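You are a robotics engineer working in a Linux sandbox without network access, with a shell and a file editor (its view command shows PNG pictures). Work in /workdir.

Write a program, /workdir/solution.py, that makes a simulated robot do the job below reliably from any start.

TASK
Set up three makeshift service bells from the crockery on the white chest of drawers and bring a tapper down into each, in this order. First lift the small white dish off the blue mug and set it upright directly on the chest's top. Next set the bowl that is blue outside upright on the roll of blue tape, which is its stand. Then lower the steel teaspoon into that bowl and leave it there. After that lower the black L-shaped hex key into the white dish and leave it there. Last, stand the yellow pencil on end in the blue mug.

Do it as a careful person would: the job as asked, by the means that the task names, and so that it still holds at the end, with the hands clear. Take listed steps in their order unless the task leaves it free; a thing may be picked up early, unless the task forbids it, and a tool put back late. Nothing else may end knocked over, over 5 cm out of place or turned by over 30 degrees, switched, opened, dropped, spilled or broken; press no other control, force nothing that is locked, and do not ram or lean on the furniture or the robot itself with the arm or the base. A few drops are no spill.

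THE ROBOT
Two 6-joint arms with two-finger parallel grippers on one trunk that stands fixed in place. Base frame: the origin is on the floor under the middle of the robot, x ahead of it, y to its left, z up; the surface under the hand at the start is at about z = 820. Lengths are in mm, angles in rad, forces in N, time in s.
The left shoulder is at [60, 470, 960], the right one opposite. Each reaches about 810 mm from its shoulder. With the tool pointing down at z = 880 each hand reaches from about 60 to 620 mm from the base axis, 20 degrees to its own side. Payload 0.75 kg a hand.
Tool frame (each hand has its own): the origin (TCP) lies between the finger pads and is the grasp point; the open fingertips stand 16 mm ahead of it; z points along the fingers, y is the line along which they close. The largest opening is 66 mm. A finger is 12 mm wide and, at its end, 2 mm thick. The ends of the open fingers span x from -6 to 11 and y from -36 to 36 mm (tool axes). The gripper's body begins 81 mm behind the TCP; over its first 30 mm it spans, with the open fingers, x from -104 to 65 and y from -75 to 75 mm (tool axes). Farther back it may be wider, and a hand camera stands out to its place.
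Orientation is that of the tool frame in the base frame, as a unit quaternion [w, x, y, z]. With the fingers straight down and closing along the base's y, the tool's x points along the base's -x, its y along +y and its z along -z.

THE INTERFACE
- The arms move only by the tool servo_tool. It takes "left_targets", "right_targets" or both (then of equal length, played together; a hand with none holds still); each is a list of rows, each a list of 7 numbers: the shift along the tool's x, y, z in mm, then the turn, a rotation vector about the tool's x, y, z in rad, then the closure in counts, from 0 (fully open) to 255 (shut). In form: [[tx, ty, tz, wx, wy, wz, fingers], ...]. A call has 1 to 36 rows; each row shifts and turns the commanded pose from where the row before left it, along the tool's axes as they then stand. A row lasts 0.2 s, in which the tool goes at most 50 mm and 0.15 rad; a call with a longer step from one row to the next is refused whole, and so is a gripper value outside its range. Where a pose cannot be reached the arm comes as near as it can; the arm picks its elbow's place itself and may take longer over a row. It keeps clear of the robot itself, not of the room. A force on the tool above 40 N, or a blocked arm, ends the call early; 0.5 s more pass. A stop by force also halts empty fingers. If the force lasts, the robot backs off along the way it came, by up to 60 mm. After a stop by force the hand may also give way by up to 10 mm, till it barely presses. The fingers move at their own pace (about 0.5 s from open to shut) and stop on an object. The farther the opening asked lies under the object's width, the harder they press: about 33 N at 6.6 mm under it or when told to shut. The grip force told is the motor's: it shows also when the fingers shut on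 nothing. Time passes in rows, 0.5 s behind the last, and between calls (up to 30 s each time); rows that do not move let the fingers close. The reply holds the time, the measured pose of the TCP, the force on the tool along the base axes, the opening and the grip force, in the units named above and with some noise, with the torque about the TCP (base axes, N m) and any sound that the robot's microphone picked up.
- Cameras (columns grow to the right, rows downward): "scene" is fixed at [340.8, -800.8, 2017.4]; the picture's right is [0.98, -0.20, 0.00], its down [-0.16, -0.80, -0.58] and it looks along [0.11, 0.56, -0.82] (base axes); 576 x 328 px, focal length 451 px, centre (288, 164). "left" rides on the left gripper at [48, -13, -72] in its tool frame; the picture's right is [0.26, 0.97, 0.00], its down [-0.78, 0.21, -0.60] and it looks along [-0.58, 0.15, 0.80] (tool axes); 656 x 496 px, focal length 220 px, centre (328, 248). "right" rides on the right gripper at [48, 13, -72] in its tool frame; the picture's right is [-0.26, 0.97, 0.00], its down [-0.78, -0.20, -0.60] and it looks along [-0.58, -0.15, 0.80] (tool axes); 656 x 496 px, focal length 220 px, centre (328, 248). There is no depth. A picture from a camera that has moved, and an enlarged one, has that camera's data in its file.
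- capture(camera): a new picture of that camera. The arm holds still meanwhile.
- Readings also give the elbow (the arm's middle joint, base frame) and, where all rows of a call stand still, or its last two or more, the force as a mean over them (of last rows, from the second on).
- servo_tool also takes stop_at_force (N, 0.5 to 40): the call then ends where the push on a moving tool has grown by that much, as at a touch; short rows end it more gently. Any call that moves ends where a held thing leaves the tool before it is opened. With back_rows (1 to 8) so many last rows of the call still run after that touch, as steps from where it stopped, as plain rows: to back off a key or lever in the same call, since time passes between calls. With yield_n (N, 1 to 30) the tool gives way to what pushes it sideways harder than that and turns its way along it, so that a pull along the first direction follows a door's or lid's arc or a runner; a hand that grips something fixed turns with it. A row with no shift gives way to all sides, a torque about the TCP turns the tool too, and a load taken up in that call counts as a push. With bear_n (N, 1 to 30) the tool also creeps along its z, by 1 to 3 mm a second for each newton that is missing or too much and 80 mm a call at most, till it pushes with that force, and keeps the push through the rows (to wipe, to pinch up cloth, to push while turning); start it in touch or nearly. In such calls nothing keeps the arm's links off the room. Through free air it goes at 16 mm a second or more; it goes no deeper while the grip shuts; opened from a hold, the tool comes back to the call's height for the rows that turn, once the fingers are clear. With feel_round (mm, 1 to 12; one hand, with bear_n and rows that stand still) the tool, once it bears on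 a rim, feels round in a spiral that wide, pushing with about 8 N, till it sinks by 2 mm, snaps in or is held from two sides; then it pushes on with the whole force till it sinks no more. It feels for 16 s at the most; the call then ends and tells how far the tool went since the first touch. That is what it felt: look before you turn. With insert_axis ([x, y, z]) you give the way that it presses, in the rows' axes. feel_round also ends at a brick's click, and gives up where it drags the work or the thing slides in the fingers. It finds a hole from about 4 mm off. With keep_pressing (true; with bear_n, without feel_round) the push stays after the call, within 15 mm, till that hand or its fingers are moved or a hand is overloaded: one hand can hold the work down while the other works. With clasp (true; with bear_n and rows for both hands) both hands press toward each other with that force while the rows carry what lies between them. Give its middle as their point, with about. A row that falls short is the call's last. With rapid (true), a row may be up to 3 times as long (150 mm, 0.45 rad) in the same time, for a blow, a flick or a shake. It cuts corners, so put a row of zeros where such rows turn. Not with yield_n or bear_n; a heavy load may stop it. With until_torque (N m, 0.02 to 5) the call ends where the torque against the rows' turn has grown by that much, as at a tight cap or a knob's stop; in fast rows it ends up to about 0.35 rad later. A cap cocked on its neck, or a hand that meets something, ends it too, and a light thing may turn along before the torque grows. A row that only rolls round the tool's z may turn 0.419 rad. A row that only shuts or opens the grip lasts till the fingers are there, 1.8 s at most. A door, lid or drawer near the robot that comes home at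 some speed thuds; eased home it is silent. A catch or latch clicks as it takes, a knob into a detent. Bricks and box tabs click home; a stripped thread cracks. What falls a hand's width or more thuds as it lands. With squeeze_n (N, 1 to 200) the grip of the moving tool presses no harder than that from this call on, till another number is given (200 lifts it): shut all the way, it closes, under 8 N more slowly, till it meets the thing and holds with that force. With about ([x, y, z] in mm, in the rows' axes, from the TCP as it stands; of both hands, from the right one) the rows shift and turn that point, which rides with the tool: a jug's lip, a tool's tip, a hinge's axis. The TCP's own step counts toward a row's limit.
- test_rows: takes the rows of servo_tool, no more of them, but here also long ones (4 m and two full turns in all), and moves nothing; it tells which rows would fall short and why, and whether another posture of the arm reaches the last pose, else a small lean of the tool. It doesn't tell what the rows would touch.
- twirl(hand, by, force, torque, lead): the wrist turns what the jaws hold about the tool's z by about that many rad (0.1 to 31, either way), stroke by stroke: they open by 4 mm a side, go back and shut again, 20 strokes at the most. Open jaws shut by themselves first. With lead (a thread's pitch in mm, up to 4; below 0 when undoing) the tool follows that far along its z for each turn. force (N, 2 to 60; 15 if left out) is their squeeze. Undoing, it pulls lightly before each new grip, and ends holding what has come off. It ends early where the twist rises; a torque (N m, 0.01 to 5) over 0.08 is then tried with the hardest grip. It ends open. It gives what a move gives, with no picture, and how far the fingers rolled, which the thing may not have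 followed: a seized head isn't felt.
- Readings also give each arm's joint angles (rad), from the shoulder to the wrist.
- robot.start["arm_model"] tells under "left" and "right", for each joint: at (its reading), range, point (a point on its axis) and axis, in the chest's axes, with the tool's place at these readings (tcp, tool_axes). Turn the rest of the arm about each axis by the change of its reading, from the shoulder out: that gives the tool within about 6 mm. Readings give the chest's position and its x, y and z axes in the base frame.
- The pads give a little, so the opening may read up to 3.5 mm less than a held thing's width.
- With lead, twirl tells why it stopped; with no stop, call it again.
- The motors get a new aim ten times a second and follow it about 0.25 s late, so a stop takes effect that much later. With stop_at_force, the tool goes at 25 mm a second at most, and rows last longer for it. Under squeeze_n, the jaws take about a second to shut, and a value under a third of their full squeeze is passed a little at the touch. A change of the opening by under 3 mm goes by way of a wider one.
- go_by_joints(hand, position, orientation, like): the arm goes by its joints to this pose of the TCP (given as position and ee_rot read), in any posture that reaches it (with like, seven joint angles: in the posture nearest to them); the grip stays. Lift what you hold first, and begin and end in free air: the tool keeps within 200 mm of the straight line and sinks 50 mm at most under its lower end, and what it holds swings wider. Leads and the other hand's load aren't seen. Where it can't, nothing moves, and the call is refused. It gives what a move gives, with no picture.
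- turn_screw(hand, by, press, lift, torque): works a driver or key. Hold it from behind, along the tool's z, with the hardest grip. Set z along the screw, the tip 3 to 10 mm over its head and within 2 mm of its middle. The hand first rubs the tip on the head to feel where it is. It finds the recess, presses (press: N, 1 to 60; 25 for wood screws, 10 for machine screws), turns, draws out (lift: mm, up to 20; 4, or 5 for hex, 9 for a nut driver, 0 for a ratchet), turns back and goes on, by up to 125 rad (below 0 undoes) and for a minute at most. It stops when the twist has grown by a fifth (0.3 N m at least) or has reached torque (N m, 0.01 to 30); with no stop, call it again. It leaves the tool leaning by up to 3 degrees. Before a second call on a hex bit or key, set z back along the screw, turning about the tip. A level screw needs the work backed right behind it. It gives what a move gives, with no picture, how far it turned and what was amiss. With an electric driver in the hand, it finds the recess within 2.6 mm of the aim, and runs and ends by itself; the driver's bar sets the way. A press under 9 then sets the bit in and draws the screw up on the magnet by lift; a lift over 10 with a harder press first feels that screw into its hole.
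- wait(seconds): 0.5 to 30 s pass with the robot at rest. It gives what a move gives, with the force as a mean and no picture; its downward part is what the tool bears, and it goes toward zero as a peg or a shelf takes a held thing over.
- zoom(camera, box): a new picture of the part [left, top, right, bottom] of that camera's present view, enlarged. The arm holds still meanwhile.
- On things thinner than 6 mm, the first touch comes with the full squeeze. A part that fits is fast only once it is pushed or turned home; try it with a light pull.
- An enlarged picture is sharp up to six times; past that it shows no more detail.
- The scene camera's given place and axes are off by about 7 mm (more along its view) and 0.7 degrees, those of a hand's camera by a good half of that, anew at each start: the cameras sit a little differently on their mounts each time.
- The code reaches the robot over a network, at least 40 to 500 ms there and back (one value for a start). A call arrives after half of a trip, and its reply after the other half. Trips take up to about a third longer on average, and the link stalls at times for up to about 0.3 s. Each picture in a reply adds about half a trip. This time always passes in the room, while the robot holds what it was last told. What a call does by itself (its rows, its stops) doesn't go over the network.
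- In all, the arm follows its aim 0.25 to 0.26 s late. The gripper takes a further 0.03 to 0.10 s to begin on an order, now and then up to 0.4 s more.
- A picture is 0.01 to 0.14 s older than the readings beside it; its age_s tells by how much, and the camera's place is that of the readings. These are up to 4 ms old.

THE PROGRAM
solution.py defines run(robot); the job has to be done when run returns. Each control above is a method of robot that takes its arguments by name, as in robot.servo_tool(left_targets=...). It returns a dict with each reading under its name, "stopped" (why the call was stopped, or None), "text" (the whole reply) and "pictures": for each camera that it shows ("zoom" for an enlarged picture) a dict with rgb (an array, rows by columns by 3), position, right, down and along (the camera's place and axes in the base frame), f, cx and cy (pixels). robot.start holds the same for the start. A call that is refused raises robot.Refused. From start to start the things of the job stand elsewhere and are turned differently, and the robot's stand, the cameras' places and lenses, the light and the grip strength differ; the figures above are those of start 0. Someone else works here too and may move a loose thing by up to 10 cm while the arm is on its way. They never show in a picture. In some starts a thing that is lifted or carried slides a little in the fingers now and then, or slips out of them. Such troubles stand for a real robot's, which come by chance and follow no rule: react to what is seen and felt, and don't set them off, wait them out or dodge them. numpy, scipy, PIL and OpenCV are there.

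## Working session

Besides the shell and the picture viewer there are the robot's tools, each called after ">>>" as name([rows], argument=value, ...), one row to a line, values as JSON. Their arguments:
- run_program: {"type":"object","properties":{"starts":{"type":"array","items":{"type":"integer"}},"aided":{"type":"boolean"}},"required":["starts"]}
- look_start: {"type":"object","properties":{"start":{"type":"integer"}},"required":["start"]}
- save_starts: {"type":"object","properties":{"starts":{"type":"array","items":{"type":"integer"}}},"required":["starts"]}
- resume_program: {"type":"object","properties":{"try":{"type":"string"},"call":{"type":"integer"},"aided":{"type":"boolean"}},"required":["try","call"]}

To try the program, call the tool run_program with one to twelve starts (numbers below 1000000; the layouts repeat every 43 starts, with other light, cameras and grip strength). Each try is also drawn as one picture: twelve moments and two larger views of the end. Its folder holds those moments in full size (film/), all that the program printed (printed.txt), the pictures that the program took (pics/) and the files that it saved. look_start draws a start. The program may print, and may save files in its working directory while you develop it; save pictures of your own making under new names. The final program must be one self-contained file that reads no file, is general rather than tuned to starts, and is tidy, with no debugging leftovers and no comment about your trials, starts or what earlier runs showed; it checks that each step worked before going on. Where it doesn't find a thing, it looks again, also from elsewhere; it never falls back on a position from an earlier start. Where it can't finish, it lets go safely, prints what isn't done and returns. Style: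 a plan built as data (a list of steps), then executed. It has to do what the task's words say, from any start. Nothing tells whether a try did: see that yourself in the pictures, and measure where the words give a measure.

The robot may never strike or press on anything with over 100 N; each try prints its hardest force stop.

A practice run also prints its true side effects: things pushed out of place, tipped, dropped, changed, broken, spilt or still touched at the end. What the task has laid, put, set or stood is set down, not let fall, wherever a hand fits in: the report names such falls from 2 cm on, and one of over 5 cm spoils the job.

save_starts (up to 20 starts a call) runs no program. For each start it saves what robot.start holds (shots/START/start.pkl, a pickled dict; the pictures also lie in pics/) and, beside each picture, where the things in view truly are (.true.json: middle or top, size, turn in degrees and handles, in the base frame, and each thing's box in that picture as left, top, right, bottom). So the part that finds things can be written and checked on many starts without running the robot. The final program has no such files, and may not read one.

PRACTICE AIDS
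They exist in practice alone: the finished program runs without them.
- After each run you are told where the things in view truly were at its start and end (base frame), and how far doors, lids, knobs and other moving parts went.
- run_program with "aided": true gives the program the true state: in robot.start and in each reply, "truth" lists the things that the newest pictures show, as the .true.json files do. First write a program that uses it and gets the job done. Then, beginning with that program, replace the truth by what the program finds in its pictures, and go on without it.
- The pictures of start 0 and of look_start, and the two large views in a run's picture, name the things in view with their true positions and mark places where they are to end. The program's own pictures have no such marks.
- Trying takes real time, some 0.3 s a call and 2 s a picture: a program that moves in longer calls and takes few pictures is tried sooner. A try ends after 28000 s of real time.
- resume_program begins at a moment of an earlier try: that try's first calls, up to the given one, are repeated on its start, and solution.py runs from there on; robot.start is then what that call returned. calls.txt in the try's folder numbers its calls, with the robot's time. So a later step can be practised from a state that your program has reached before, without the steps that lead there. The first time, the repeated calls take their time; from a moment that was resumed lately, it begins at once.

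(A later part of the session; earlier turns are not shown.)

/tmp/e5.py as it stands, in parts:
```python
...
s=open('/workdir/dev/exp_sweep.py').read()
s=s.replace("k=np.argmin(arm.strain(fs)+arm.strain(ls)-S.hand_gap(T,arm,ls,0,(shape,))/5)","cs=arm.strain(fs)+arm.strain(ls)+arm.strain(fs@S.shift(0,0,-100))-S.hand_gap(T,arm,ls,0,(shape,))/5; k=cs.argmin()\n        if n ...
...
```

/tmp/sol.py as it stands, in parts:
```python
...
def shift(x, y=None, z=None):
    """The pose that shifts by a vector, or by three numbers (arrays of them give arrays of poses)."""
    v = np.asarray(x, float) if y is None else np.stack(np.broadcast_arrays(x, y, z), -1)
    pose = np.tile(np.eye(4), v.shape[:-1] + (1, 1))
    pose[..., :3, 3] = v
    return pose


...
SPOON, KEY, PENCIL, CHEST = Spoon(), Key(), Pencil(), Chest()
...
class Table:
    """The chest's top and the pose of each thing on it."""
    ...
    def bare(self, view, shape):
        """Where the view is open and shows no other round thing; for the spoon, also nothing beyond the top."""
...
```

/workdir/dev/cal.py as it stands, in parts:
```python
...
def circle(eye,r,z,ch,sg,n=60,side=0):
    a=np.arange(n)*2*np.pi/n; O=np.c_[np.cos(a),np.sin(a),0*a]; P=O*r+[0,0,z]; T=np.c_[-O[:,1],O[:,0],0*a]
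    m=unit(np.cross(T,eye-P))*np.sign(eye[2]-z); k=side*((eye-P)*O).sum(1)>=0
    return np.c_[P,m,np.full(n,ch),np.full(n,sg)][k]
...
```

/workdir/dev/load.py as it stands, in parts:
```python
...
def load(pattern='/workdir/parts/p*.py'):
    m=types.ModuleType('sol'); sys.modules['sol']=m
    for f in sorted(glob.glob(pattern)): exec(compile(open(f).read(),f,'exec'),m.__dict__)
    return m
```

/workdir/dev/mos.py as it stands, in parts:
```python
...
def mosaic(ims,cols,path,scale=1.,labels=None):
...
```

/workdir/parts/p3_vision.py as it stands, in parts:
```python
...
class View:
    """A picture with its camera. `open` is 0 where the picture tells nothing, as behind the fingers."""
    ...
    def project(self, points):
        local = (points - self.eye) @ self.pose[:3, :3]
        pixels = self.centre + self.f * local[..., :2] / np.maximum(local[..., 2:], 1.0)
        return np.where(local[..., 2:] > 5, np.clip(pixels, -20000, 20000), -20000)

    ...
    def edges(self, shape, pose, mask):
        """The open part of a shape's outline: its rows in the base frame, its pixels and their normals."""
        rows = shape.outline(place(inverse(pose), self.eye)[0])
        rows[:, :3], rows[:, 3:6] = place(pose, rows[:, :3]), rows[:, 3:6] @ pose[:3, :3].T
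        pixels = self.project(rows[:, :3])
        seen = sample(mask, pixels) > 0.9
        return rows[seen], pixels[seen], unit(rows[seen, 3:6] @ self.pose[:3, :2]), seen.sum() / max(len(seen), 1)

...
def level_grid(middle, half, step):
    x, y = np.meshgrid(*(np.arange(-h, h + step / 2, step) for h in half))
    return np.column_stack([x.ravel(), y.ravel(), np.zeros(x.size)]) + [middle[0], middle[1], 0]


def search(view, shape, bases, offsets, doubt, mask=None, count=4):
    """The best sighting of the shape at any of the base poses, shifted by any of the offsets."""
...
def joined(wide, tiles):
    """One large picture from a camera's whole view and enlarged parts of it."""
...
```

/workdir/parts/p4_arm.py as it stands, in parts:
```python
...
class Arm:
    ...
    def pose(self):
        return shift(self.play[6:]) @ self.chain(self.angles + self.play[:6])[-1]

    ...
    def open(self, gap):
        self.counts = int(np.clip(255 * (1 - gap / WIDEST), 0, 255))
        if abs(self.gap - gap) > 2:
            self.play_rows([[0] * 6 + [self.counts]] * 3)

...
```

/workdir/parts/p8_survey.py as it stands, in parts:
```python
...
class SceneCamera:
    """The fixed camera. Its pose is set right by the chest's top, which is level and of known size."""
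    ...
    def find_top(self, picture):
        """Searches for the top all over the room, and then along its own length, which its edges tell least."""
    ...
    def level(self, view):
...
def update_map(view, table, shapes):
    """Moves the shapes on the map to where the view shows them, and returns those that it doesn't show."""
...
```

>>> run_program(starts=[70,71,72,73,74,86,87,88,89,90,91,92], aided=false)

```text
start 70: the program ran to its end; ended at 398 s after 228 calls; force stops 0; side effects: none; picture: runs/031_start70/film.png
truly, at the start (base frame, mm): small dish middle [470.0, -81.0, 926.0], turned 90.0 degrees; white chest top top [511.0, 300.0, 820.0], turned -90.0 degrees; cereal bowl middle [530.0, 69.0, 854.0], turned 90.0 degrees; masking tape middle [669.0, 272.0, 832.0], turned -152.0 degrees; teaspoon middle [348.0, 178.0, 827.0], turned 92.0 degrees; hex key middle [439.0, 225.0, 822.0], turned -71.0 degrees; pencil middle [392.0, 5.0, 824.0], turned -99.0 degrees; mug middle [470.0, -63.0, 867.0], turned 90.0 degrees; lid middle [470.0, 509.0, 1030.0], turned -110.0 degrees; water bottle middle [470.0, 509.0, 926.0], turned -110.0 degrees
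truly, at the end (base frame, mm): small dish middle [357.0, 318.0, 831.0], turned 76.0 degrees; white chest top top [511.0, 300.0, 820.0], turned -90.0 degrees; cereal bowl middle [670.0, 273.0, 870.0], turned 90.0 degrees; masking tape middle [670.0, 273.0, 832.0], turned -152.0 degrees; teaspoon middle [688.0, 254.0, 883.0], turned 134.0 degrees; hex key middle [376.0, 290.0, 826.0], turned -45.0 degrees; pencil middle [392.0, 5.0, 824.0], turned -99.0 degrees; mug middle [469.0, -63.0, 867.0], turned 89.0 degrees
truly, parts that move: top white chest drawer slides from 0 (shut) to 343 (open) mm: 0 at the start, 0 to 0 on the way, 0 at the end; second white chest drawer slides from 0 (shut) to 343 (open) mm: 0 at the start, 0 to 0 on the way, 0 at the end
Setback: the hex key has slipped from the fingers.
Not done: lower the hex key into the dish.
Not done: stand the pencil on end in the mug.

start 71: the program ran to its end; ended at 465 s after 254 calls; force stops 0; side effects: none; picture: runs/031_start71/film.png
truly, at the start (base frame, mm): small dish middle [553.0, -40.0, 926.0], turned 90.0 degrees; white chest top top [511.0, 200.0, 820.0], turned -90.0 degrees; cereal bowl middle [613.0, 110.0, 854.0], turned 90.0 degrees; masking tape middle [562.0, 297.0, 832.0], turned 105.0 degrees; teaspoon middle [336.0, 220.0, 827.0], turned -166.0 degrees; hex key middle [433.0, 388.0, 822.0], turned 107.0 degrees; pencil middle [430.0, 85.0, 824.0], turned -111.0 degrees; mug middle [553.0, -22.0, 867.0], turned 90.0 degrees; lid middle [553.0, 550.0, 1030.0], turned -110.0 degrees
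truly, at the end (base frame, mm): small dish middle [362.0, -69.0, 831.0], turned 66.0 degrees; white chest top top [511.0, 200.0, 820.0], turned -90.0 degrees; cereal bowl middle [559.0, 295.0, 871.0], turned 89.0 degrees; masking tape middle [559.0, 295.0, 832.0], turned 104.0 degrees; teaspoon middle [584.0, 301.0, 882.0], turned -165.0 degrees; hex key middle [366.0, -81.0, 838.0], turned 104.0 degrees; pencil middle [570.0, -48.0, 898.0], turned 161.0 degrees; mug middle [553.0, -23.0, 867.0], turned 89.0 degrees
truly, parts that move: top white chest drawer slides from 0 (shut) to 343 (open) mm: 0 at the start, 0 to 0 on the way, 0 at the end; second white chest drawer slides from 0 (shut) to 343 (open) mm: 0 at the start, 0 to 0 on the way, 0 at the end
Setback: the dish has slipped from the fingers.
The three bells are set up, each with its tapper.

start 72: the program ran to its end; ended at 474 s after 247 calls; force stops 0; side effects: none; picture: runs/031_start72/film.png
truly, at the start (base frame, mm): small dish middle [470.0, -110.0, 926.0], turned 90.0 degrees; white chest top top [511.0, 200.0, 820.0], turned -90.0 degrees; cereal bowl middle [614.0, 60.0, 854.0], turned -5.0 degrees; masking tape middle [636.0, 238.0, 832.0], turned 176.0 degrees; teaspoon middle [439.0, 41.0, 827.0], turned 49.0 degrees; hex key middle [365.0, 259.0, 822.0], turned -152.0 degrees; pencil middle [317.0, -54.0, 824.0], turned -107.0 degrees; mug middle [470.0, -92.0, 867.0], turned 90.0 degrees; lid middle [470.0, 480.0, 1030.0], turned -110.0 degrees; water bottle middle [470.0, 480.0, 926.0], turned -110.0 degrees
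truly, at the end (base frame, mm): small dish middle [364.0, 106.0, 831.0], turned 73.0 degrees; white chest top top [511.0, 200.0, 820.0], turned -90.0 degrees; cereal bowl middle [640.0, 236.0, 870.0], turned -4.0 degrees; masking tape middle [640.0, 236.0, 832.0], turned 176.0 degrees; teaspoon middle [657.0, 217.0, 883.0], turned 134.0 degrees; hex key middle [376.0, 112.0, 838.0], turned -151.0 degrees; pencil middle [485.0, -121.0, 898.0], turned 145.0 degrees; mug middle [470.0, -93.0, 867.0], turned 90.0 degrees
truly, parts that move: top white chest drawer slides from 0 (shut) to 343 (open) mm: 0 at the start, 0 to 0 on the way, 0 at the end; second white chest drawer slides from 0 (shut) to 343 (open) mm: 0 at the start, 0 to 0 on the way, 0 at the end
The three bells are set up, each with its tapper.

start 73: the program ran to its end; ended at 343 s after 214 calls; force stops 0; side effects: none; picture: runs/031_start73/film.png
truly, at the start (base frame, mm): small dish middle [470.0, -81.0, 926.0], turned 90.0 degrees; white chest top top [511.0, 100.0, 820.0], turned -90.0 degrees; cereal bowl middle [530.0, 69.0, 854.0], turned 90.0 degrees; masking tape middle [611.0, 327.0, 832.0], turned -146.0 degrees; teaspoon middle [416.0, 204.0, 827.0], turned 158.0 degrees; hex key middle [379.0, 383.0, 822.0], turned 107.0 degrees; pencil middle [320.0, -117.0, 824.0], turned -61.0 degrees; mug middle [470.0, -63.0, 867.0], turned 90.0 degrees; lid middle [470.0, 509.0, 1030.0], turned -110.0 degrees; water bottle middle [470.0, 509.0, 926.0], turned -110.0 degrees
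truly, at the end (base frame, mm): small dish middle [370.0, 11.0, 831.0], turned 104.0 degrees; white chest top top [511.0, 100.0, 820.0], turned -90.0 degrees; cereal bowl middle [613.0, 328.0, 870.0], turned 93.0 degrees; masking tape middle [613.0, 328.0, 832.0], turned -146.0 degrees; teaspoon middle [638.0, 324.0, 883.0], turned 165.0 degrees; hex key middle [373.0, -2.0, 838.0], turned 106.0 degrees; pencil middle [469.0, -63.0, 898.0], turned -82.0 degrees; mug middle [469.0, -63.0, 867.0], turned 90.0 degrees
truly, parts that move: top white chest drawer slides from 0 (shut) to 343 (open) mm: 0 at the start, 0 to 0 on the way, 0 at the end; second white chest drawer slides from 0 (shut) to 343 (open) mm: 0 at the start, 0 to 0 on the way, 0 at the end
The three bells are set up, each with its tapper.

start 74: the program ran to its end; ended at 396 s after 239 calls; force stops 0; side effects: none; picture: runs/031_start74/film.png
truly, at the start (base frame, mm): small dish middle [470.0, -192.0, 926.0], turned 90.0 degrees; white chest top top [511.0, 200.0, 820.0], turned -90.0 degrees; cereal bowl middle [542.0, 4.0, 854.0], turned -85.0 degrees; masking tape middle [568.0, 223.0, 832.0], turned 100.0 degrees; teaspoon middle [339.0, 31.0, 827.0], turned 3.0 degrees; hex key middle [366.0, 229.0, 822.0], turned 180.0 degrees; pencil middle [360.0, -170.0, 824.0], turned -52.0 degrees; mug middle [470.0, -174.0, 867.0], turned 90.0 degrees; lid middle [470.0, 398.0, 1030.0], turned -110.0 degrees; water bottle middle [470.0, 398.0, 926.0], turned -110.0 degrees
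truly, at the end (base frame, mm): small dish middle [365.0, 118.0, 831.0], turned 179.0 degrees; white chest top top [511.0, 200.0, 820.0], turned -90.0 degrees; cereal bowl middle [569.0, 226.0, 870.0], turned -44.0 degrees; masking tape middle [568.0, 226.0, 832.0], turned 99.0 degrees; teaspoon middle [569.0, 206.0, 886.0], turned 89.0 degrees; hex key middle [380.0, 117.0, 838.0], turned 178.0 degrees; pencil middle [471.0, -173.0, 898.0], turned -81.0 degrees; mug middle [470.0, -174.0, 867.0], turned 90.0 degrees; lid middle [470.0, 398.0, 1030.0], turned -110.0 degrees
truly, parts that move: top white chest drawer slides from 0 (shut) to 343 (open) mm: 0 at the start, 0 to 0 on the way, 0 at the end; second white chest drawer slides from 0 (shut) to 343 (open) mm: 0 at the start, 0 to 0 on the way, 0 at the end
Setback: the bowl is not where it was.
The three bells are set up, each with its tapper.

start 86: the program ran to its end; ended at 493 s after 251 calls; force stops 0; side effects: none; picture: runs/031_start86/film.png
truly, at the start (base frame, mm): small dish middle [470.0, -78.0, 926.0], turned 90.0 degrees; white chest top top [511.0, 100.0, 820.0], turned -90.0 degrees; cereal bowl middle [627.0, 67.0, 854.0], turned -57.0 degrees; masking tape middle [668.0, 280.0, 832.0], turned 43.0 degrees; teaspoon middle [393.0, 114.0, 827.0], turned 0.0 degrees; hex key middle [396.0, 225.0, 822.0], turned -124.0 degrees; pencil middle [408.0, 29.0, 824.0], turned -170.0 degrees; mug middle [470.0, -60.0, 867.0], turned 90.0 degrees
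truly, at the end (base frame, mm): small dish middle [369.0, -121.0, 831.0], turned 104.0 degrees; white chest top top [511.0, 100.0, 820.0], turned -90.0 degrees; cereal bowl middle [667.0, 281.0, 871.0], turned -54.0 degrees; masking tape middle [667.0, 282.0, 832.0], turned 43.0 degrees; teaspoon middle [682.0, 261.0, 883.0], turned 135.0 degrees; hex key middle [384.0, -139.0, 839.0], turned 137.0 degrees; pencil middle [468.0, -78.0, 913.0], turned -104.0 degrees; mug middle [470.0, -60.0, 867.0], turned 90.0 degrees
truly, parts that move: top white chest drawer slides from 0 (shut) to 343 (open) mm: 0 at the start, 0 to 0 on the way, 0 at the end; second white chest drawer slides from 0 (shut) to 343 (open) mm: 0 at the start, 0 to 0 on the way, 0 at the end
The three bells are set up, each with its tapper.

start 87: the program ran to its end; ended at 450 s after 279 calls; force stops 2, the hardest at 40 N; side effects: none; picture: runs/031_start87/film.png
truly, at the start (base frame, mm): small dish middle [528.0, -140.0, 926.0], turned 90.0 degrees; white chest top top [511.0, 100.0, 820.0], turned -90.0 degrees; cereal bowl middle [661.0, -92.0, 854.0], turned 177.0 degrees; masking tape middle [573.0, 277.0, 832.0], turned 88.0 degrees; teaspoon middle [343.0, 93.0, 827.0], turned 100.0 degrees; hex key middle [400.0, 283.0, 822.0], turned -150.0 degrees; pencil middle [297.0, -105.0, 824.0], turned 97.0 degrees; mug middle [528.0, -122.0, 867.0], turned 90.0 degrees; lid middle [528.0, 450.0, 1030.0], turned -110.0 degrees
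truly, at the end (base frame, mm): small dish middle [440.0, 54.0, 831.0], turned 119.0 degrees; white chest top top [511.0, 100.0, 820.0], turned -90.0 degrees; cereal bowl middle [574.0, 278.0, 870.0], turned -142.0 degrees; masking tape middle [574.0, 278.0, 832.0], turned 89.0 degrees; teaspoon middle [582.0, 254.0, 883.0], turned 105.0 degrees; hex key middle [454.0, 62.0, 838.0], turned -150.0 degrees; pencil middle [544.0, -145.0, 898.0], turned 159.0 degrees; mug middle [527.0, -121.0, 867.0], turned 91.0 degrees
truly, parts that move: top white chest drawer slides from 0 (shut) to 343 (open) mm: 0 at the start, 0 to 0 on the way, 0 at the end; second white chest drawer slides from 0 (shut) to 343 (open) mm: 0 at the start, 0 to 0 on the way, 0 at the end
The three bells are set up, each with its tapper.

start 88: the program ran to its end; ended at 592 s after 331 calls; force stops 0; side effects: none; picture: runs/031_start88/film.png
truly, at the start (base frame, mm): small dish middle [470.0, -180.0, 926.0], turned 90.0 degrees; white chest top top [511.0, 200.0, 820.0], turned -90.0 degrees; cereal bowl middle [640.0, -123.0, 854.0], turned -162.0 degrees; masking tape middle [549.0, 95.0, 832.0], turned 39.0 degrees; teaspoon middle [354.0, 32.0, 827.0], turned -174.0 degrees; hex key middle [353.0, 119.0, 822.0], turned 9.0 degrees; pencil middle [352.0, -33.0, 824.0], turned 12.0 degrees; mug middle [470.0, -162.0, 867.0], turned 90.0 degrees; lid middle [470.0, 410.0, 1030.0], turned -110.0 degrees; water bottle middle [470.0, 410.0, 926.0], turned -110.0 degrees
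truly, at the end (base frame, mm): small dish middle [366.0, -121.0, 831.0], turned 87.0 degrees; cereal bowl middle [549.0, 96.0, 870.0], turned 146.0 degrees; masking tape middle [549.0, 96.0, 832.0], turned 37.0 degrees; teaspoon middle [574.0, 89.0, 882.0], turned 166.0 degrees; hex key middle [376.0, -139.0, 839.0], turned 119.0 degrees; pencil middle [472.0, -161.0, 898.0], turned -85.0 degrees; mug middle [470.0, -162.0, 867.0], turned 90.0 degrees; lid middle [470.0, 410.0, 1030.0], turned -110.0 degrees
truly, parts that move: top white chest drawer slides from 0 (shut) to 343 (open) mm: 0 at the start, 0 to 0 on the way, 0 at the end; second white chest drawer slides from 0 (shut) to 343 (open) mm: 0 at the start, 0 to 0 on the way, 0 at the end
The three bells are set up, each with its tapper.

start 89: the program ran to its end; ended at 519 s after 300 calls; force stops 0; side effects: none; picture: runs/031_start89/film.png
truly, at the start (base frame, mm): small dish middle [556.0, -140.0, 926.0], turned 90.0 degrees; white chest top top [511.0, 100.0, 820.0], turned -90.0 degrees; cereal bowl middle [585.0, 27.0, 854.0], turned 177.0 degrees; masking tape middle [645.0, 302.0, 832.0], turned 32.0 degrees; teaspoon middle [479.0, 191.0, 827.0], turned 26.0 degrees; hex key middle [319.0, 190.0, 822.0], turned -138.0 degrees; pencil middle [452.0, 12.0, 824.0], turned -66.0 degrees; mug middle [556.0, -122.0, 867.0], turned 90.0 degrees; lid middle [556.0, 450.0, 1030.0], turned -110.0 degrees
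truly, at the end (base frame, mm): small dish middle [366.0, -61.0, 831.0], turned 92.0 degrees; white chest top top [511.0, 100.0, 820.0], turned -90.0 degrees; cereal bowl middle [645.0, 303.0, 870.0], turned -137.0 degrees; masking tape middle [645.0, 302.0, 832.0], turned 33.0 degrees; teaspoon middle [668.0, 291.0, 883.0], turned 148.0 degrees; hex key middle [381.0, -65.0, 838.0], turned 165.0 degrees; pencil middle [536.0, -137.0, 899.0], turned 157.0 degrees; mug middle [556.0, -122.0, 867.0], turned 90.0 degrees
truly, parts that move: top white chest drawer slides from 0 (shut) to 343 (open) mm: 0 at the start, 0 to 0 on the way, 0 at the end; second white chest drawer slides from 0 (shut) to 343 (open) mm: 0 at the start, 0 to 0 on the way, 0 at the end
The three bells are set up, each with its tapper.

start 90: the program ran to its end; ended at 558 s after 306 calls; force stops 0; side effects: none; picture: runs/031_start90/film.png
truly, at the start (base frame, mm): small dish middle [470.0, -228.0, 926.0], turned 90.0 degrees; white chest top top [511.0, 100.0, 820.0], turned -90.0 degrees; cereal bowl middle [625.0, -103.0, 854.0], turned -81.0 degrees; masking tape middle [471.0, 175.0, 832.0], turned -15.0 degrees; teaspoon middle [468.0, -37.0, 827.0], turned 82.0 degrees; hex key middle [319.0, 114.0, 822.0], turned -131.0 degrees; pencil middle [345.0, -155.0, 824.0], turned -43.0 degrees; mug middle [470.0, -210.0, 867.0], turned 90.0 degrees; lid middle [470.0, 362.0, 1030.0], turned -110.0 degrees; water bottle middle [470.0, 362.0, 926.0], turned -110.0 degrees
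truly, at the end (base frame, mm): small dish middle [359.0, -279.0, 831.0], turned 90.0 degrees; white chest top top [511.0, 100.0, 820.0], turned -90.0 degrees; cereal bowl middle [473.0, 174.0, 871.0], turned -20.0 degrees; masking tape middle [473.0, 174.0, 832.0], turned -15.0 degrees; teaspoon middle [466.0, 150.0, 883.0], turned 75.0 degrees; hex key middle [364.0, -266.0, 838.0], turned -105.0 degrees; pencil middle [463.0, -211.0, 897.0], turned -61.0 degrees; mug middle [470.0, -210.0, 867.0], turned 90.0 degrees; lid middle [470.0, 362.0, 1030.0], turned -110.0 degrees; water bottle middle [470.0, 362.0, 926.0], turned -110.0 degrees
truly, parts that move: top white chest drawer slides from 0 (shut) to 343 (open) mm: 0 at the start, 0 to 0 on the way, 0 at the end; second white chest drawer slides from 0 (shut) to 343 (open) mm: 0 at the start, 0 to 0 on the way, 0 at the end
The three bells are set up, each with its tapper.

start 91: the program ran to its end; ended at 475 s after 276 calls; force stops 0; side effects: none; picture: runs/031_start91/film.png
truly, at the start (base frame, mm): small dish middle [470.0, -211.0, 926.0], turned 90.0 degrees; white chest top top [511.0, 200.0, 820.0], turned -90.0 degrees; cereal bowl middle [641.0, -129.0, 854.0], turned -155.0 degrees; masking tape middle [562.0, 96.0, 832.0], turned 48.0 degrees; teaspoon middle [398.0, -44.0, 827.0], turned -96.0 degrees; hex key middle [340.0, 93.0, 822.0], turned -68.0 degrees; pencil middle [328.0, -176.0, 824.0], turned 85.0 degrees; mug middle [470.0, -193.0, 867.0], turned 90.0 degrees; lid middle [470.0, 379.0, 1030.0], turned -110.0 degrees; water bottle middle [470.0, 379.0, 926.0], turned -110.0 degrees
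truly, at the end (base frame, mm): small dish middle [436.0, 93.0, 831.0], turned 135.0 degrees; cereal bowl middle [562.0, 96.0, 871.0], turned -157.0 degrees; masking tape middle [562.0, 96.0, 832.0], turned 48.0 degrees; teaspoon middle [587.0, 79.0, 884.0], turned 151.0 degrees; hex key middle [444.0, 105.0, 838.0], turned -121.0 degrees; pencil middle [484.0, -223.0, 897.0], turned 137.0 degrees; mug middle [469.0, -193.0, 867.0], turned 91.0 degrees; lid middle [470.0, 379.0, 1030.0], turned -110.0 degrees; water bottle middle [470.0, 379.0, 926.0], turned -110.0 degrees
truly, parts that move: top white chest drawer slides from 0 (shut) to 343 (open) mm: 0 at the start, 0 to 0 on the way, 0 at the end; second white chest drawer slides from 0 (shut) to 343 (open) mm: 0 at the start, 0 to 0 on the way, 0 at the end
The three bells are set up, each with its tapper.

start 92: the program ran to its end; ended at 761 s after 358 calls; force stops 0; side effects: none; picture: runs/031_start92/film.png
truly, at the start (base frame, mm): small dish middle [470.0, -252.0, 926.0], turned 90.0 degrees; white chest top top [511.0, 100.0, 820.0], turned -90.0 degrees; cereal bowl middle [641.0, -123.0, 854.0], turned -15.0 degrees; masking tape middle [492.0, 92.0, 832.0], turned -80.0 degrees; teaspoon middle [345.0, -31.0, 827.0], turned 169.0 degrees; hex key middle [328.0, 186.0, 822.0], turned -57.0 degrees; pencil middle [344.0, -219.0, 824.0], turned -42.0 degrees; mug middle [470.0, -234.0, 867.0], turned 90.0 degrees; lid middle [470.0, 338.0, 1030.0], turned -110.0 degrees; water bottle middle [470.0, 338.0, 926.0], turned -110.0 degrees
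truly, at the end (base frame, mm): small dish middle [368.0, 79.0, 831.0], turned 169.0 degrees; cereal bowl middle [489.0, 94.0, 870.0], turned -22.0 degrees; masking tape middle [489.0, 93.0, 832.0], turned -81.0 degrees; teaspoon middle [516.0, 94.0, 883.0], turned 179.0 degrees; hex key middle [369.0, 93.0, 838.0], turned -90.0 degrees; pencil middle [463.0, -235.0, 897.0], turned -64.0 degrees; mug middle [471.0, -234.0, 867.0], turned 91.0 degrees; lid middle [470.0, 338.0, 1030.0], turned -110.0 degrees; water bottle middle [470.0, 338.0, 926.0], turned -110.0 degrees
truly, parts that move: top white chest drawer slides from 0 (shut) to 343 (open) mm: 0 at the start, 0 to 0 on the way, 0 at the end; second white chest drawer slides from 0 (shut) to 343 (open) mm: 0 at the start, 0 to 0 on the way, 0 at the end
Setback: the spoon doesn't show where it was.
Setback: the spoon is not where it was.
The three bells are set up, each with its tapper.
```

View /workdir/runs/031_start70/film.png

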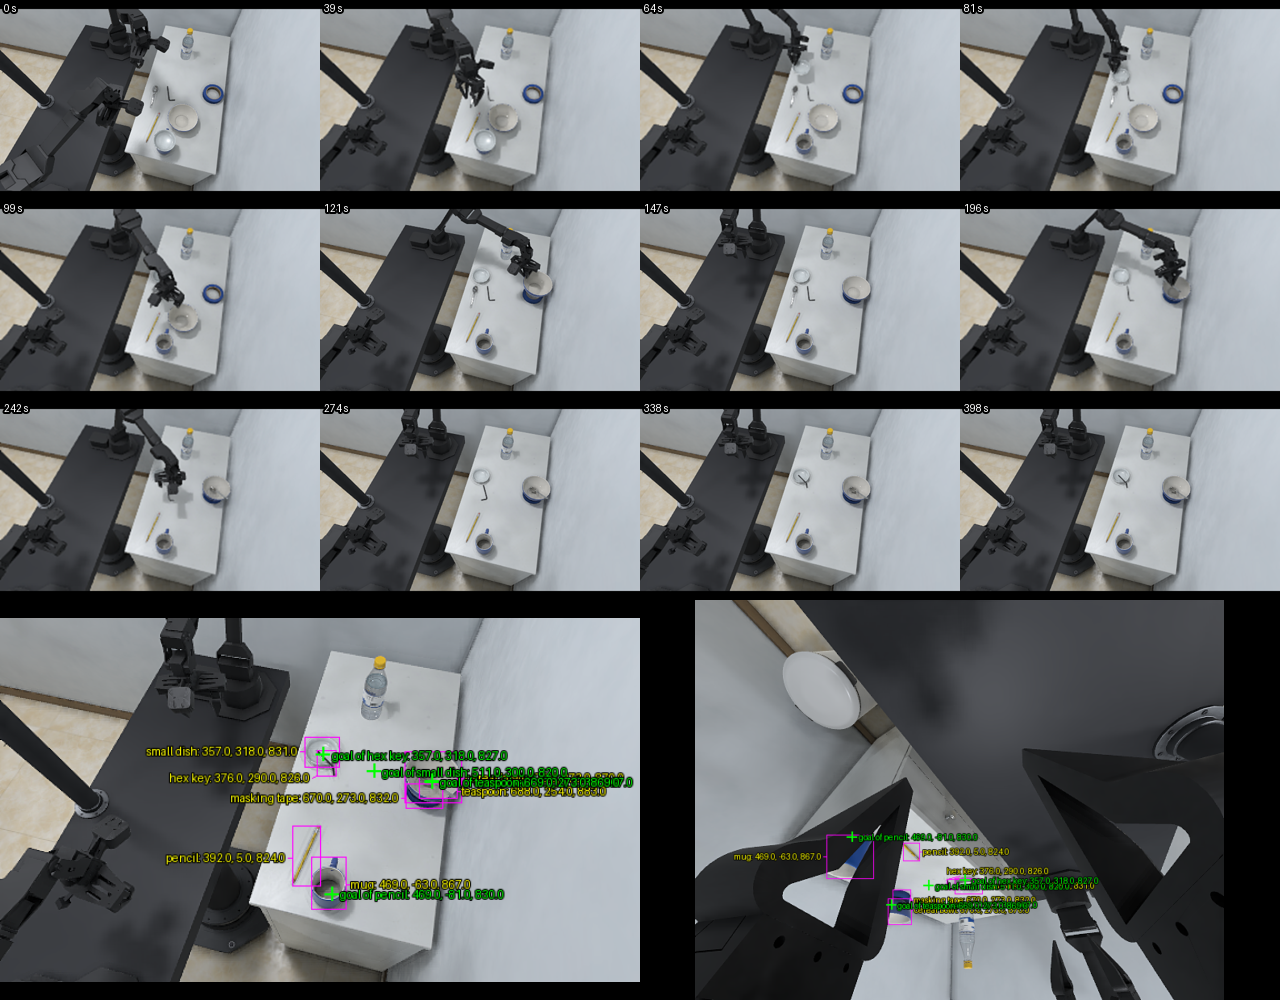

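```bash
cd /workdir && ls runs/031_start70 runs/031_start70/pics | head -120 && tail -75 runs/031_start70/calls.txt | cut -c1-170
```

```text
runs/031_start70:
calls.txt
film
film.png
pics
printed.txt
solution.py

runs/031_start70/pics:
000_left.json
000_left.png
000_right.json
000_right.png
000_scene.json
000_scene.png
006_scene.json
006_scene.png
007_zoom.json
007_zoom.png
008_zoom.json
008_zoom.png
009_zoom.json
009_zoom.png
012_left.json
012_left.png
017_left.json
017_left.png
019_left.json
019_left.png
029_left.json
029_left.png
037_left.json
037_left.png
041_left.json
041_left.png
059_scene.json
059_scene.png
060_zoom.json
060_zoom.png
061_zoom.json
061_zoom.png
062_zoom.json
062_zoom.png
066_left.json
066_left.png
070_left.json
070_left.png
079_left.json
079_left.png
084_left.json
084_left.png
085_scene.json
085_scene.png
086_zoom.json
086_zoom.png
087_zoom.json
087_zoom.png
088_zoom.json
088_zoom.png
091_left.json
091_left.png
092_left.json
092_left.png
109_scene.json
109_scene.png
110_zoom.json
110_zoom.png
111_zoom.json
111_zoom.png
112_zoom.json
112_zoom.png
116_left.json
116_left.png
119_left.json
119_left.png
132_left.json
132_left.png
140_left.json
140_left.png
143_left.json
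143_left.png
144_left.json
144_left.png
161_scene.json
161_scene.png
162_zoom.json
162_zoom.png
163_zoom.json
163_zoom.png
164_zoom.json
164_zoom.png
168_left.json
168_left.png
172_left.json
172_left.png
192_scene.json
192_scene.png
193_zoom.json
193_zoom.png
194_zoom.json
194_zoom.png
195_zoom.json
195_zoom.png
199_left.json
199_left.png
201_left.json
201_left.png
213_left.json
213_left.png
215_left.json
215_left.png
218_left.json
218_left.png
221_left.json
221_left.png
235_scene.json
235_scene.png
236_zoom.json
236_zoom.png
237_zoom.json
154 258.4 s servo_tool
155 259.6 s servo_tool
156 260.9 s servo_tool
157 262.1 s servo_tool
158 263.4 s servo_tool
159 265.6 s servo_tool
160 267.4 s servo_tool
161 268.9 s servo_tool
162 270.3 s servo_tool
163 274.2 s servo_tool
164 274.3 s capture
165 274.5 s zoom
166 274.7 s zoom
167 274.9 s zoom
168 285.3 s servo_tool
169 289.0 s servo_tool
170 289.1 s capture
171 293.8 s servo_tool
172 293.9 s capture
173 298.0 s servo_tool
174 299.6 s servo_tool
175 300.9 s servo_tool
176 302.1 s servo_tool
177 303.4 s servo_tool
178 304.6 s servo_tool
179 305.9 s servo_tool
180 307.1 s servo_tool
181 309.3 s servo_tool
182 311.0 s servo_tool
183 311.1 s capture
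184 313.9 s servo_tool
185 314.0 s capture
186 315.9 s servo_tool
187 317.1 s servo_tool
188 317.2 s capture
189 318.7 s servo_tool
190 320.0 s servo_tool
191 320.1 s capture
192 321.8 s servo_tool
193 323.1 s servo_tool
194 324.3 s servo_tool
195 325.6 s servo_tool
196 326.8 s servo_tool
197 328.0 s servo_tool
198 329.3 s servo_tool
199 330.5 s servo_tool
200 331.8 s servo_tool
201 333.2 s servo_tool
202 334.7 s servo_tool
203 338.1 s servo_tool
204 338.3 s capture
205 338.6 s zoom
206 338.7 s zoom
207 338.9 s zoom
208 350.8 s servo_tool
209 353.5 s servo_tool
210 353.6 s capture
211 358.5 s servo_tool
212 362.8 s servo_tool
213 363.0 s capture
214 368.5 s servo_tool
215 371.8 s servo_tool
216 371.9 s capture
217 377.4 s servo_tool
218 377.8 s capture
219 378.0 s zoom
220 378.2 s zoom
221 378.4 s zoom
222 392.0 s servo_tool
223 392.1 s capture
224 397.2 s servo_tool
225 397.8 s capture
226 398.0 s zoom
227 398.1 s zoom
228 398.4 s zoom
```

```bash
cd /workdir && ls runs/031_start70/pics/*.png | tail -32 | xargs -n1 basename | tr '\n' ' '; cat dev/mos.py; cat dev/rp.py | head -60; cat /tmp/rep.py
```

```text
161_scene.png 162_zoom.png 163_zoom.png 164_zoom.png 168_left.png 172_left.png 192_scene.png 193_zoom.png 194_zoom.png 195_zoom.png 199_left.png 201_left.png 213_left.png 215_left.png 218_left.png 221_left.png 235_scene.png 236_zoom.png 237_zoom.png 238_zoom.png 241_left.png 245_left.png 248_left.png 250_scene.png 251_zoom.png 252_zoom.png 253_zoom.png 255_left.png 257_scene.png 258_zoom.png 259_zoom.png 260_zoom.png import cv2,numpy as np
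def mosaic(ims,cols,path,scale=1.,labels=None):
    h=max(i.shape[0] for i in ims); w=max(i.shape[1] for i in ims); out=[]
    for k,i in enumerate(ims):
        o=np.zeros((h,w,3),np.uint8); o[:i.shape[0],:i.shape[1]]=i[:,:,::-1] if i.ndim==3 else i[:,:,None]
        if scale!=1: o=cv2.resize(o,None,fx=scale,fy=scale,interpolation=cv2.INTER_AREA)
        cv2.putText(o,str(k if labels is None else labels[k]),(4,16),0,0.5,(0,0,255),1); out.append(o)
    while len(out)%cols: out.append(out[0]*0)
    cv2.imwrite(path,np.vstack([np.hstack(out[r:r+cols]) for r in range(0,len(out),cols)]))
"""Replays a logged run offline."""
import pickle,glob,cv2,numpy as np,os
def calls(run,rgb=True):
    d=glob.glob(f'/workdir/runs/{run}')[0]; f=open(d+'/calls.pkl','rb'); out=[]
    while True:
        try: out.append(pickle.load(f))
        except (EOFError,pickle.UnpicklingError): break
    files=sorted(glob.glob(d+'/pics/*.png'),key=lambda f:(int(os.path.basename(f).split('_')[0]),f)); k=0
    for c in out:
        for cam in sorted(c[3]['pictures']):
            if k<len(files): c[3]['pictures'][cam]['file']=files[k]
            k+=1
    return d,out
def full(d,c):
    n,name,kw,r=c; r=dict(r); r['pictures']={k:dict(p,rgb=np.ascontiguousarray(cv2.imread(p['file'])[:,:,::-1])) for k,p in r['pictures'].items()}
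    return r
def pic(run,n):
    d,c=calls(run); return list(full(d,c[n])['pictures'].values())[0]['rgb']
class End(BaseException): pass
class Replay:
    class Refused(Exception): pass
    def __init__(s,run,stop=10**9):
        s.d,s.c=calls(run); s.start=full(s.d,s.c[0]); s.n=0; s.stop=stop; s.truth={t['name']:t for t in s.start.get('truth',[])}
    def __getattr__(s,name):
        def call(**kw):
            s.n+=1
            if s.n>=len(s.c) or s.n>s.stop: raise End('end')
            if s.c[s.n][1]!=name: raise End('diverged at %d: %s, logged %s'%(s.n,name,s.c[s.n][1]))
            r=full(s.d,s.c[s.n])
            for t in r.get('truth',[]): s.truth[t['name']]=t
            return r
        return call
import sys; sys.path.insert(0,'/workdir/dev')
from rp import *; from load import load; import harness
S=load(); np.set_printoptions(precision=1,suppress=True,linewidth=200)
def replay(run,stop,quiet=True):
    r=Replay(run,stop); S.note=(lambda *a:None) if quiet else harness.noter(S,r,sys.stdout); job=S.Job(r)
    try: job.run()
    except End as e: print(e,r.n)
    return job,r
```

```bash
cd /workdir && python - <<'E'
import sys; sys.path.insert(0,'dev')
from mos import *
d='runs/031_start70/pics/'
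ims=[cv2.imread(d+n+'.png')[:,:,::-1] for n in ['199_left','201_left','213_left','215_left','218_left','221_left','237_zoom','241_left','255_left']]
mosaic(ims,3,'/tmp/m.png',0.75,labels=['199','201','213','215','218','221','237','241','255'])
E
```

```text
(no output)
```

View /tmp/m.png

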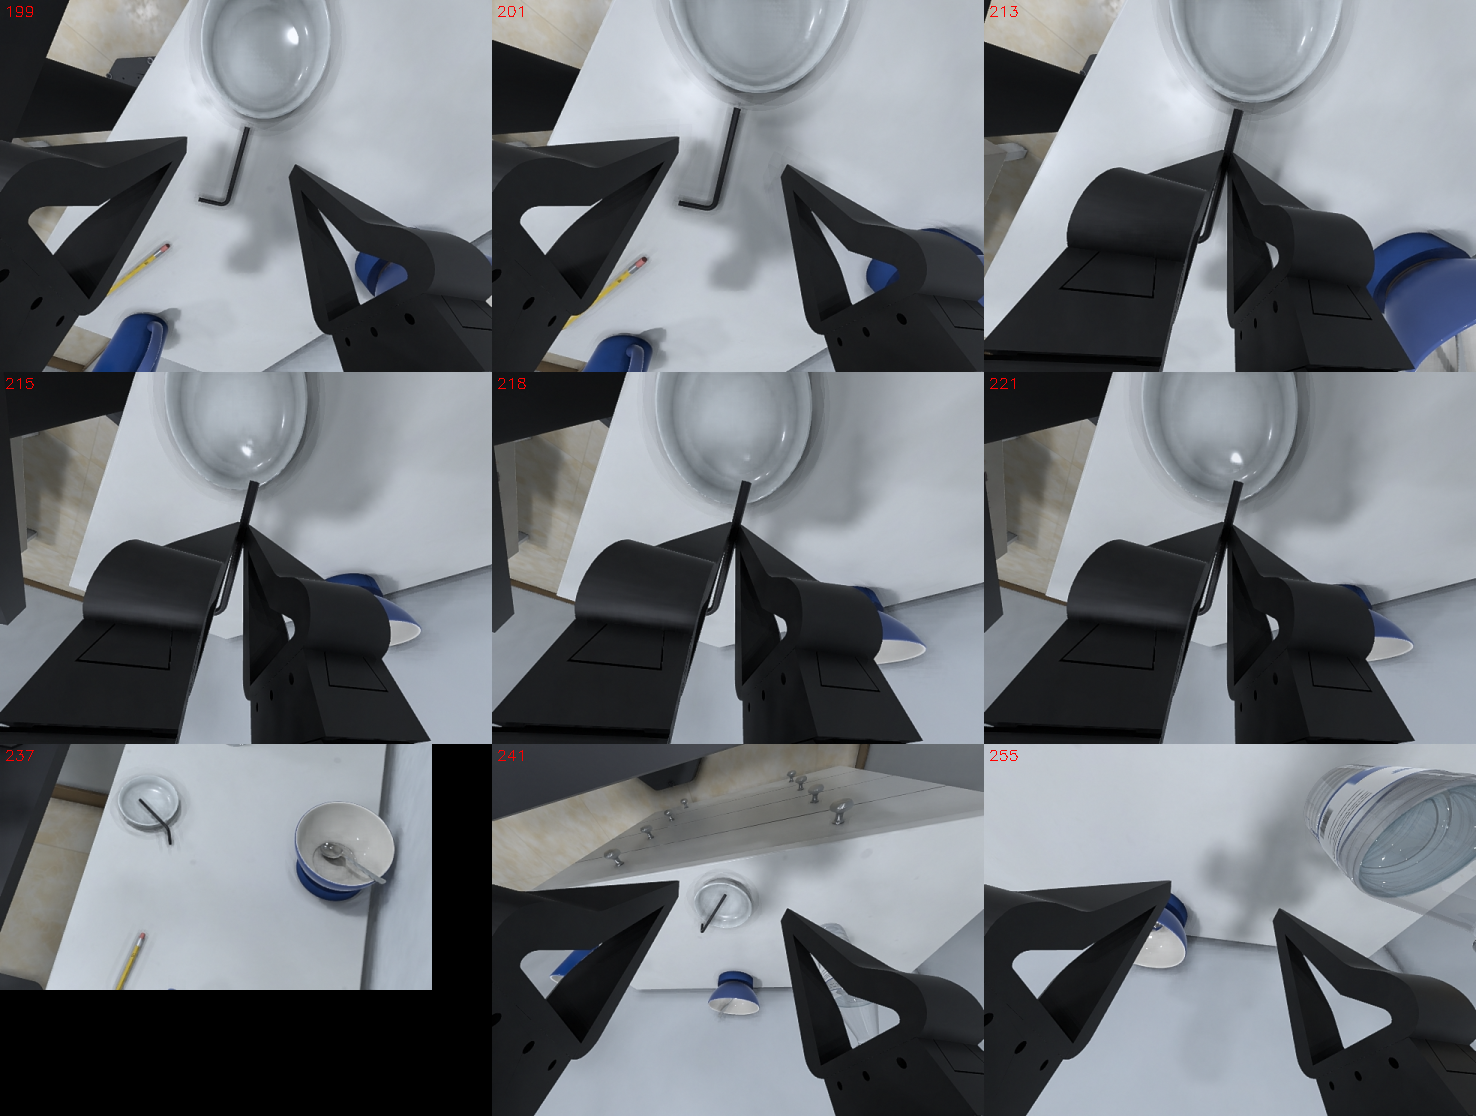

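```bash
cd /workdir && cat dev/load.py dev/harness.py dev/resume.py; cat runs/031_start70/pics/193_zoom.json; echo; cat runs/031_start70/pics/199_left.json
```

```text
import glob,types,sys
def load(pattern='/workdir/parts/p*.py'):
    m=types.ModuleType('sol'); sys.modules['sol']=m
    for f in sorted(glob.glob(pattern)): exec(compile(open(f).read(),f,'exec'),m.__dict__)
    return m
"""Development wrapper: logs calls and notes; truth (if aided) goes to the notes only."""
import pickle, time, traceback, os, numpy as np
from load import load
np.set_printoptions(precision=1,suppress=True,linewidth=200)
N={'dish':'small dish','bowl':'cereal bowl','tape':'masking tape','spoon':'teaspoon','hex key':'hex key','pencil':'pencil','mug':'mug','bottle':'water bottle'}
class Proxy:
    def __init__(s,robot):
        s.r=robot; s.start=robot.start; s.Refused=robot.Refused; s.n=0; s.truth={}; s.f=open('calls.pkl','wb'); s.store('start',{},robot.start)
    def store(s,name,kw,r):
        for t in r.get('truth',[]): s.truth[t['name']]=t
        r=dict(r); r.pop('truth',None) if False else 0; r['pictures']={c:{k:v for k,v in p.items() if k!='rgb'} for c,p in r.get('pictures',{}).items()}
        pickle.dump((s.n,name,kw,r),s.f); s.f.flush()
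    def __getattr__(s,name):
        def call(**kw):
            r=getattr(s.r,name)(**kw); s.n+=1; s.store(name,kw,r); return r
        return call
def tpose(S,T,s):
    t=T[N[s.name]]; P=S.shift(*t['centre'][:2],t['foot_top_z'][0])@S.turn('z',t['yaw']*S.DEG)
    return P@S.shift(-18.5,0,0) if s is S.MUG else P@S.shift(0,-15.5,0) if s is S.KEY else P
def brief(T,names=None):
    return ' | '.join('%s %s y%.0f t%.0f'%(n[-4:],np.array(t['centre']).astype(int),t['yaw'],t['tilt']) for n,t in T.items() if 'tilt' in t and n not in('lid','water bottle') and (names is None or n in names))
def noter(S,p,log):
    cur=[None]
    def note(*a):
        if a[0]=='MOVE': cur[0]=N[a[1]]
        if a[0]=='map': a=['map']+['%s%s %.2f'%(s.name[:4],'?'*(s in a[2]),x.quality) for s,x in a[1].items()]
        if a[0]=='find':
            x=a[2]; a=['find',a[1],'%.2f/%.2f/%.2f'%(x.support,x.share,x.colour),S.difference(x.pose,a[3])*[1,1,1,57,57,57]]
        if a[0]=='TRUTH':
            print('%4d'%p.n,'MAP',' | '.join('%s %s t%.0f'%(s.name[:4],P[:3,3].astype(int),S.lean(P)/S.DEG) for s,P in a[1].things.items()),file=log); a=['TRUTH',brief(p.truth)]
        t=p.truth.get(cur[0]); extra=' @ %s z%s y%.0f t%.0f'%(np.array(t['centre'][:2]).astype(int),np.array(t['foot_top_z']).astype(int),t['yaw'],t['tilt']) if t and a[0] in('shut','load','release','SETBACK','find') else ''
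        print('%4d'%p.n,*a,extra,file=log,flush=True)
    return note
def main(robot,patch=None):
    S=load(); p=Proxy(robot); t0=time.process_time(); S.note=note=noter(S,p,open('notes.txt','w'))
    if patch: patch(S,p,note)
    try: S.run(p)
    except Exception: traceback.print_exc(); note(traceback.format_exc())
    note('END cpu %.0f'%(time.process_time()-t0))
"""Rebuilds the job's state at a call of an earlier run, for resumed tries."""
import numpy as np, types
from rp import calls, full
def job_at(S,px,runs):
    d,C=calls(runs[0][0]); now=px.start; px.start=full(d,C[0]); job=S.Job(px); px.start=now
    for run,upto in runs:
      for n,name,kw,r in calls(run)[1][1:upto+1]:
        if name!='servo_tool': continue
        a=job.arms[0 if 'left_targets' in kw else 1]; a.take_reading(r); P=a.chain(a.aim)[-1]
        for t in kw[a.hand+'_targets']: P=P@S.nudged(np.eye(4),np.array(t[:6]))
        a.aim=a.angles if r['stopped'] else a.solve(P); a.counts=t[6]
    for a in job.arms:
        r=px.go_by_joints(hand=a.hand,position=now[a.hand+'_position'],orientation=now[a.hand+'_ee_rot']); a.take_reading(now); a.aim=a.looked_from=a.angles; a.take_reading(r)
    return job
def patch(runs,body=None):
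    def p(S,px,note):
        job=job_at(S,px,runs); S.Job.__new__=lambda cls,robot:job; S.Job.__init__=lambda s,robot:None
        if body: S.Job.run=lambda job:body(S,px,note,job) or []
    return p
{"position": [500.9, -330.1, 1802.0], "right": [0.9736, 0.2282, 0.0], "down": [0.2018, -0.8613, -0.4662], "along": [-0.1064, 0.4539, -0.8847], "f": 935.1, "cx": 149.2, "cy": 403.6, "age_s": 0.085}
{"position": [375.4, 262.8, 997.3], "right": [0.7673, 0.6377, 0.067], "down": [0.5823, -0.7367, 0.3439], "along": [0.2686, -0.2248, -0.9366], "f": 219.5, "cx": 328.0, "cy": 248.0, "age_s": 0.071}
```

```bash
cd /workdir && cat > dev/sv.py <<'E'
"""Scene views of any run, from its pictures alone."""
import glob,json,os,cv2,numpy as np
def picture(f):
    p=json.load(open(f[:-4]+'.json')); p['rgb']=np.ascontiguousarray(cv2.imread(f)[:,:,::-1]); return p
def groups(run):
    d=glob.glob(f'/workdir/runs/{run}')[0]; out=[]
    for f in sorted(glob.glob(d+'/pics/*.png'))[3:]:
        if f.endswith('scene.png'): out.append([f])
        elif f.endswith('zoom.png'): out[-1].append(f)
    return out
def views(S,run,only=None):
    cam=S.SceneCamera(None)
    for k,g in enumerate(groups(run)):
        n=int(os.path.basename(g[0]).split('_')[0])
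        if k and only is not None and n not in only: continue
        wide=picture(g[0])
        if k==0: cam.find_top(wide)
        v=S.View(S.joined(wide,[picture(f) for f in g[1:]]),cam.pose,cam.top)
        if k==0: cam.level(v)
        yield n,v,cam
E
cat > /tmp/a.py <<'E'
import sys; sys.path.insert(0,'/workdir/dev')
from load import load; from sv import *
S=load(); np.set_printoptions(precision=2,suppress=True,linewidth=200)
def note(*a):
    if a[0]=='map': print('  map',*['%s%s %.2f/%.2f/%.2f'%(s.name[:4],'?'*(s in a[2]),x.support,x.share,x.colour) for s,x in a[1].items()])
S.note=note; T=None
for n,v,cam in views(S,'031_start70'):
    if n==85: continue
    T=T or S.Table(cam.top)
    for sh in (S.ROUND_THINGS,S.SLIM_THINGS): S.update_map(v,T,sh)
    P=T.things[S.KEY]; print(n,P[:3,3],P[:3,0],P[:3,1])
E
python /tmp/a.py
```

```text
  map mug? 1.00/0.99/0.88 dish? 0.84/1.00/0.98 bowl? 1.00/1.00/0.98 tape? 1.00/1.00/0.96 bott? 0.70/1.00/0.96
  map penc? 1.00/1.00/0.83 hex ? 1.00/1.00/0.94 spoo? 0.78/1.00/0.74
6 [422.43 222.86 820.01] [ 0.32 -0.95 -0.  ] [ 0.95  0.32 -0.  ]
  map mug? 0.95/1.00/0.89 dish? 0.91/1.00/0.98 bowl 1.00/1.00/0.98 tape 0.99/1.00/0.96 bott 0.70/1.00/0.96
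  map penc 1.00/1.00/0.85 hex  1.00/1.00/0.94 spoo 0.78/1.00/0.73
59 [422.43 222.86 820.03] [ 0.32 -0.95 -0.  ] [ 0.95  0.32 -0.  ]
  map mug 0.96/1.00/0.88 dish 0.91/1.00/0.98 bowl? 0.92/1.00/0.98 tape? 0.79/0.20/0.60 bott 0.70/1.00/0.96
  map penc 1.00/1.00/0.86 hex  1.00/1.00/0.94 spoo 0.78/1.00/0.74
109 [422.44 222.84 820.04] [ 0.32 -0.95 -0.  ] [ 0.95  0.32 -0.  ]
  map mug 0.96/1.00/0.89 dish 0.92/1.00/0.98 bowl 0.88/1.00/0.98 tape? 0.98/0.20/0.60 bott 0.70/1.00/0.96
  map penc 1.00/1.00/0.86 hex  1.00/1.00/0.94 spoo? 0.76/0.98/0.53
161 [422.43 222.85 820.06] [ 0.32 -0.95 -0.  ] [ 0.95  0.32 -0.  ]
  map mug 0.95/1.00/0.88 dish 0.91/1.00/0.98 bowl 0.88/1.00/0.98 tape? 0.99/0.19/0.60 bott 0.70/1.00/0.96
  map penc 1.00/1.00/0.84 hex ? 0.77/0.46/0.60 spoo? 0.80/0.98/0.53
192 [382.8  269.13 819.99] [-0.45  0.89  0.  ] [-0.89 -0.45 -0.  ]
  map mug 0.96/1.00/0.88 dish 0.91/1.00/0.91 bowl 0.88/1.00/0.98 tape? 0.98/0.20/0.60 bott 0.70/1.00/0.96
  map penc 1.00/1.00/0.84 hex ? 0.51/0.31/0.60 spoo? 0.80/0.98/0.53
235 [382.8  269.13 819.99] [-0.45  0.89  0.  ] [-0.89 -0.45 -0.  ]
  map mug 0.96/1.00/0.88 dish 0.91/1.00/0.91 bowl 0.84/1.00/0.98 tape? 0.99/0.19/0.60 bott 0.70/1.00/0.96
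  map penc 1.00/1.00/0.85 hex ? 0.51/0.31/0.60 spoo? 0.76/0.98/0.56
250 [382.8  269.13 819.99] [-0.45  0.89  0.  ] [-0.89 -0.45 -0.  ]
  map mug 0.96/1.00/0.88 dish 0.91/1.00/0.91 bowl 0.87/1.00/0.98 tape? 0.99/0.19/0.60 bott 0.70/1.00/0.96
  map penc 1.00/1.00/0.86 hex ? 0.51/0.31/0.60 spoo? 0.76/0.98/0.56
257 [382.8  269.13 819.99] [-0.45  0.89  0.  ] [-0.89 -0.45 -0.  ]
```

```bash
cd /workdir && cat > /tmp/b.py <<'E'
import sys; sys.path.insert(0,'/workdir/dev')
from load import load; from sv import *; from mos import mosaic
S=load(); np.set_printoptions(precision=2,suppress=True,linewidth=200)
S.note=lambda *a:None; T=None; ims=[]
def draw(v,shape,P,mask,col=(255,0,0),half=70,k=5):
    c=v.project(P[:3,3][None])[0].astype(int); im=(v.rgb*(0.7+0.3*mask[...,None])).astype(np.uint8)
    im=cv2.resize(im[c[1]-half:c[1]+half,c[0]-half:c[0]+half],None,fx=k,fy=k,interpolation=cv2.INTER_CUBIC)
    for p in v.edges(shape,P,v.open)[1]: cv2.circle(im,tuple(((p-c+half+.5)*k).astype(int)),2,col,-1)
    return im
for n,v,cam in views(S,'031_start70',(109,161,192,235)):
    T=T or S.Table(cam.top)
    if n==192: before=T.things[S.KEY]
    for sh in (S.ROUND_THINGS,S.SLIM_THINGS): S.update_map(v,T,sh)
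    if n>=192:
        ims.append(draw(v,S.KEY,T.things[S.KEY],T.bare(v,S.KEY)))
    if n==192:
        mask=T.bare(v,S.KEY); offsets=S.level_grid(T.top[:3,3],S.HALF_TOP,2.5)
        for count in (4,12,30):
            s=S.search(v,S.KEY,S.shift(0,0,S.TOP)@S.KEY.lies,offsets,S.LYING,mask,count); print(count,s.support,s.share,s.colour,s.pose[:3,3],s.pose[:3,0])
mosaic(ims,2,'/tmp/m.png')
E
python /tmp/b.py
```

```text
4 1.0 0.46296296296296297 0.6 [382.8  269.13 819.99] [-0.45  0.89  0.  ]
12 1.0 0.46296296296296297 0.6 [382.8  269.13 819.99] [-0.45  0.89  0.  ]
30 1.0 0.46296296296296297 0.6 [382.8  269.13 819.99] [-0.45  0.89  0.  ]
```

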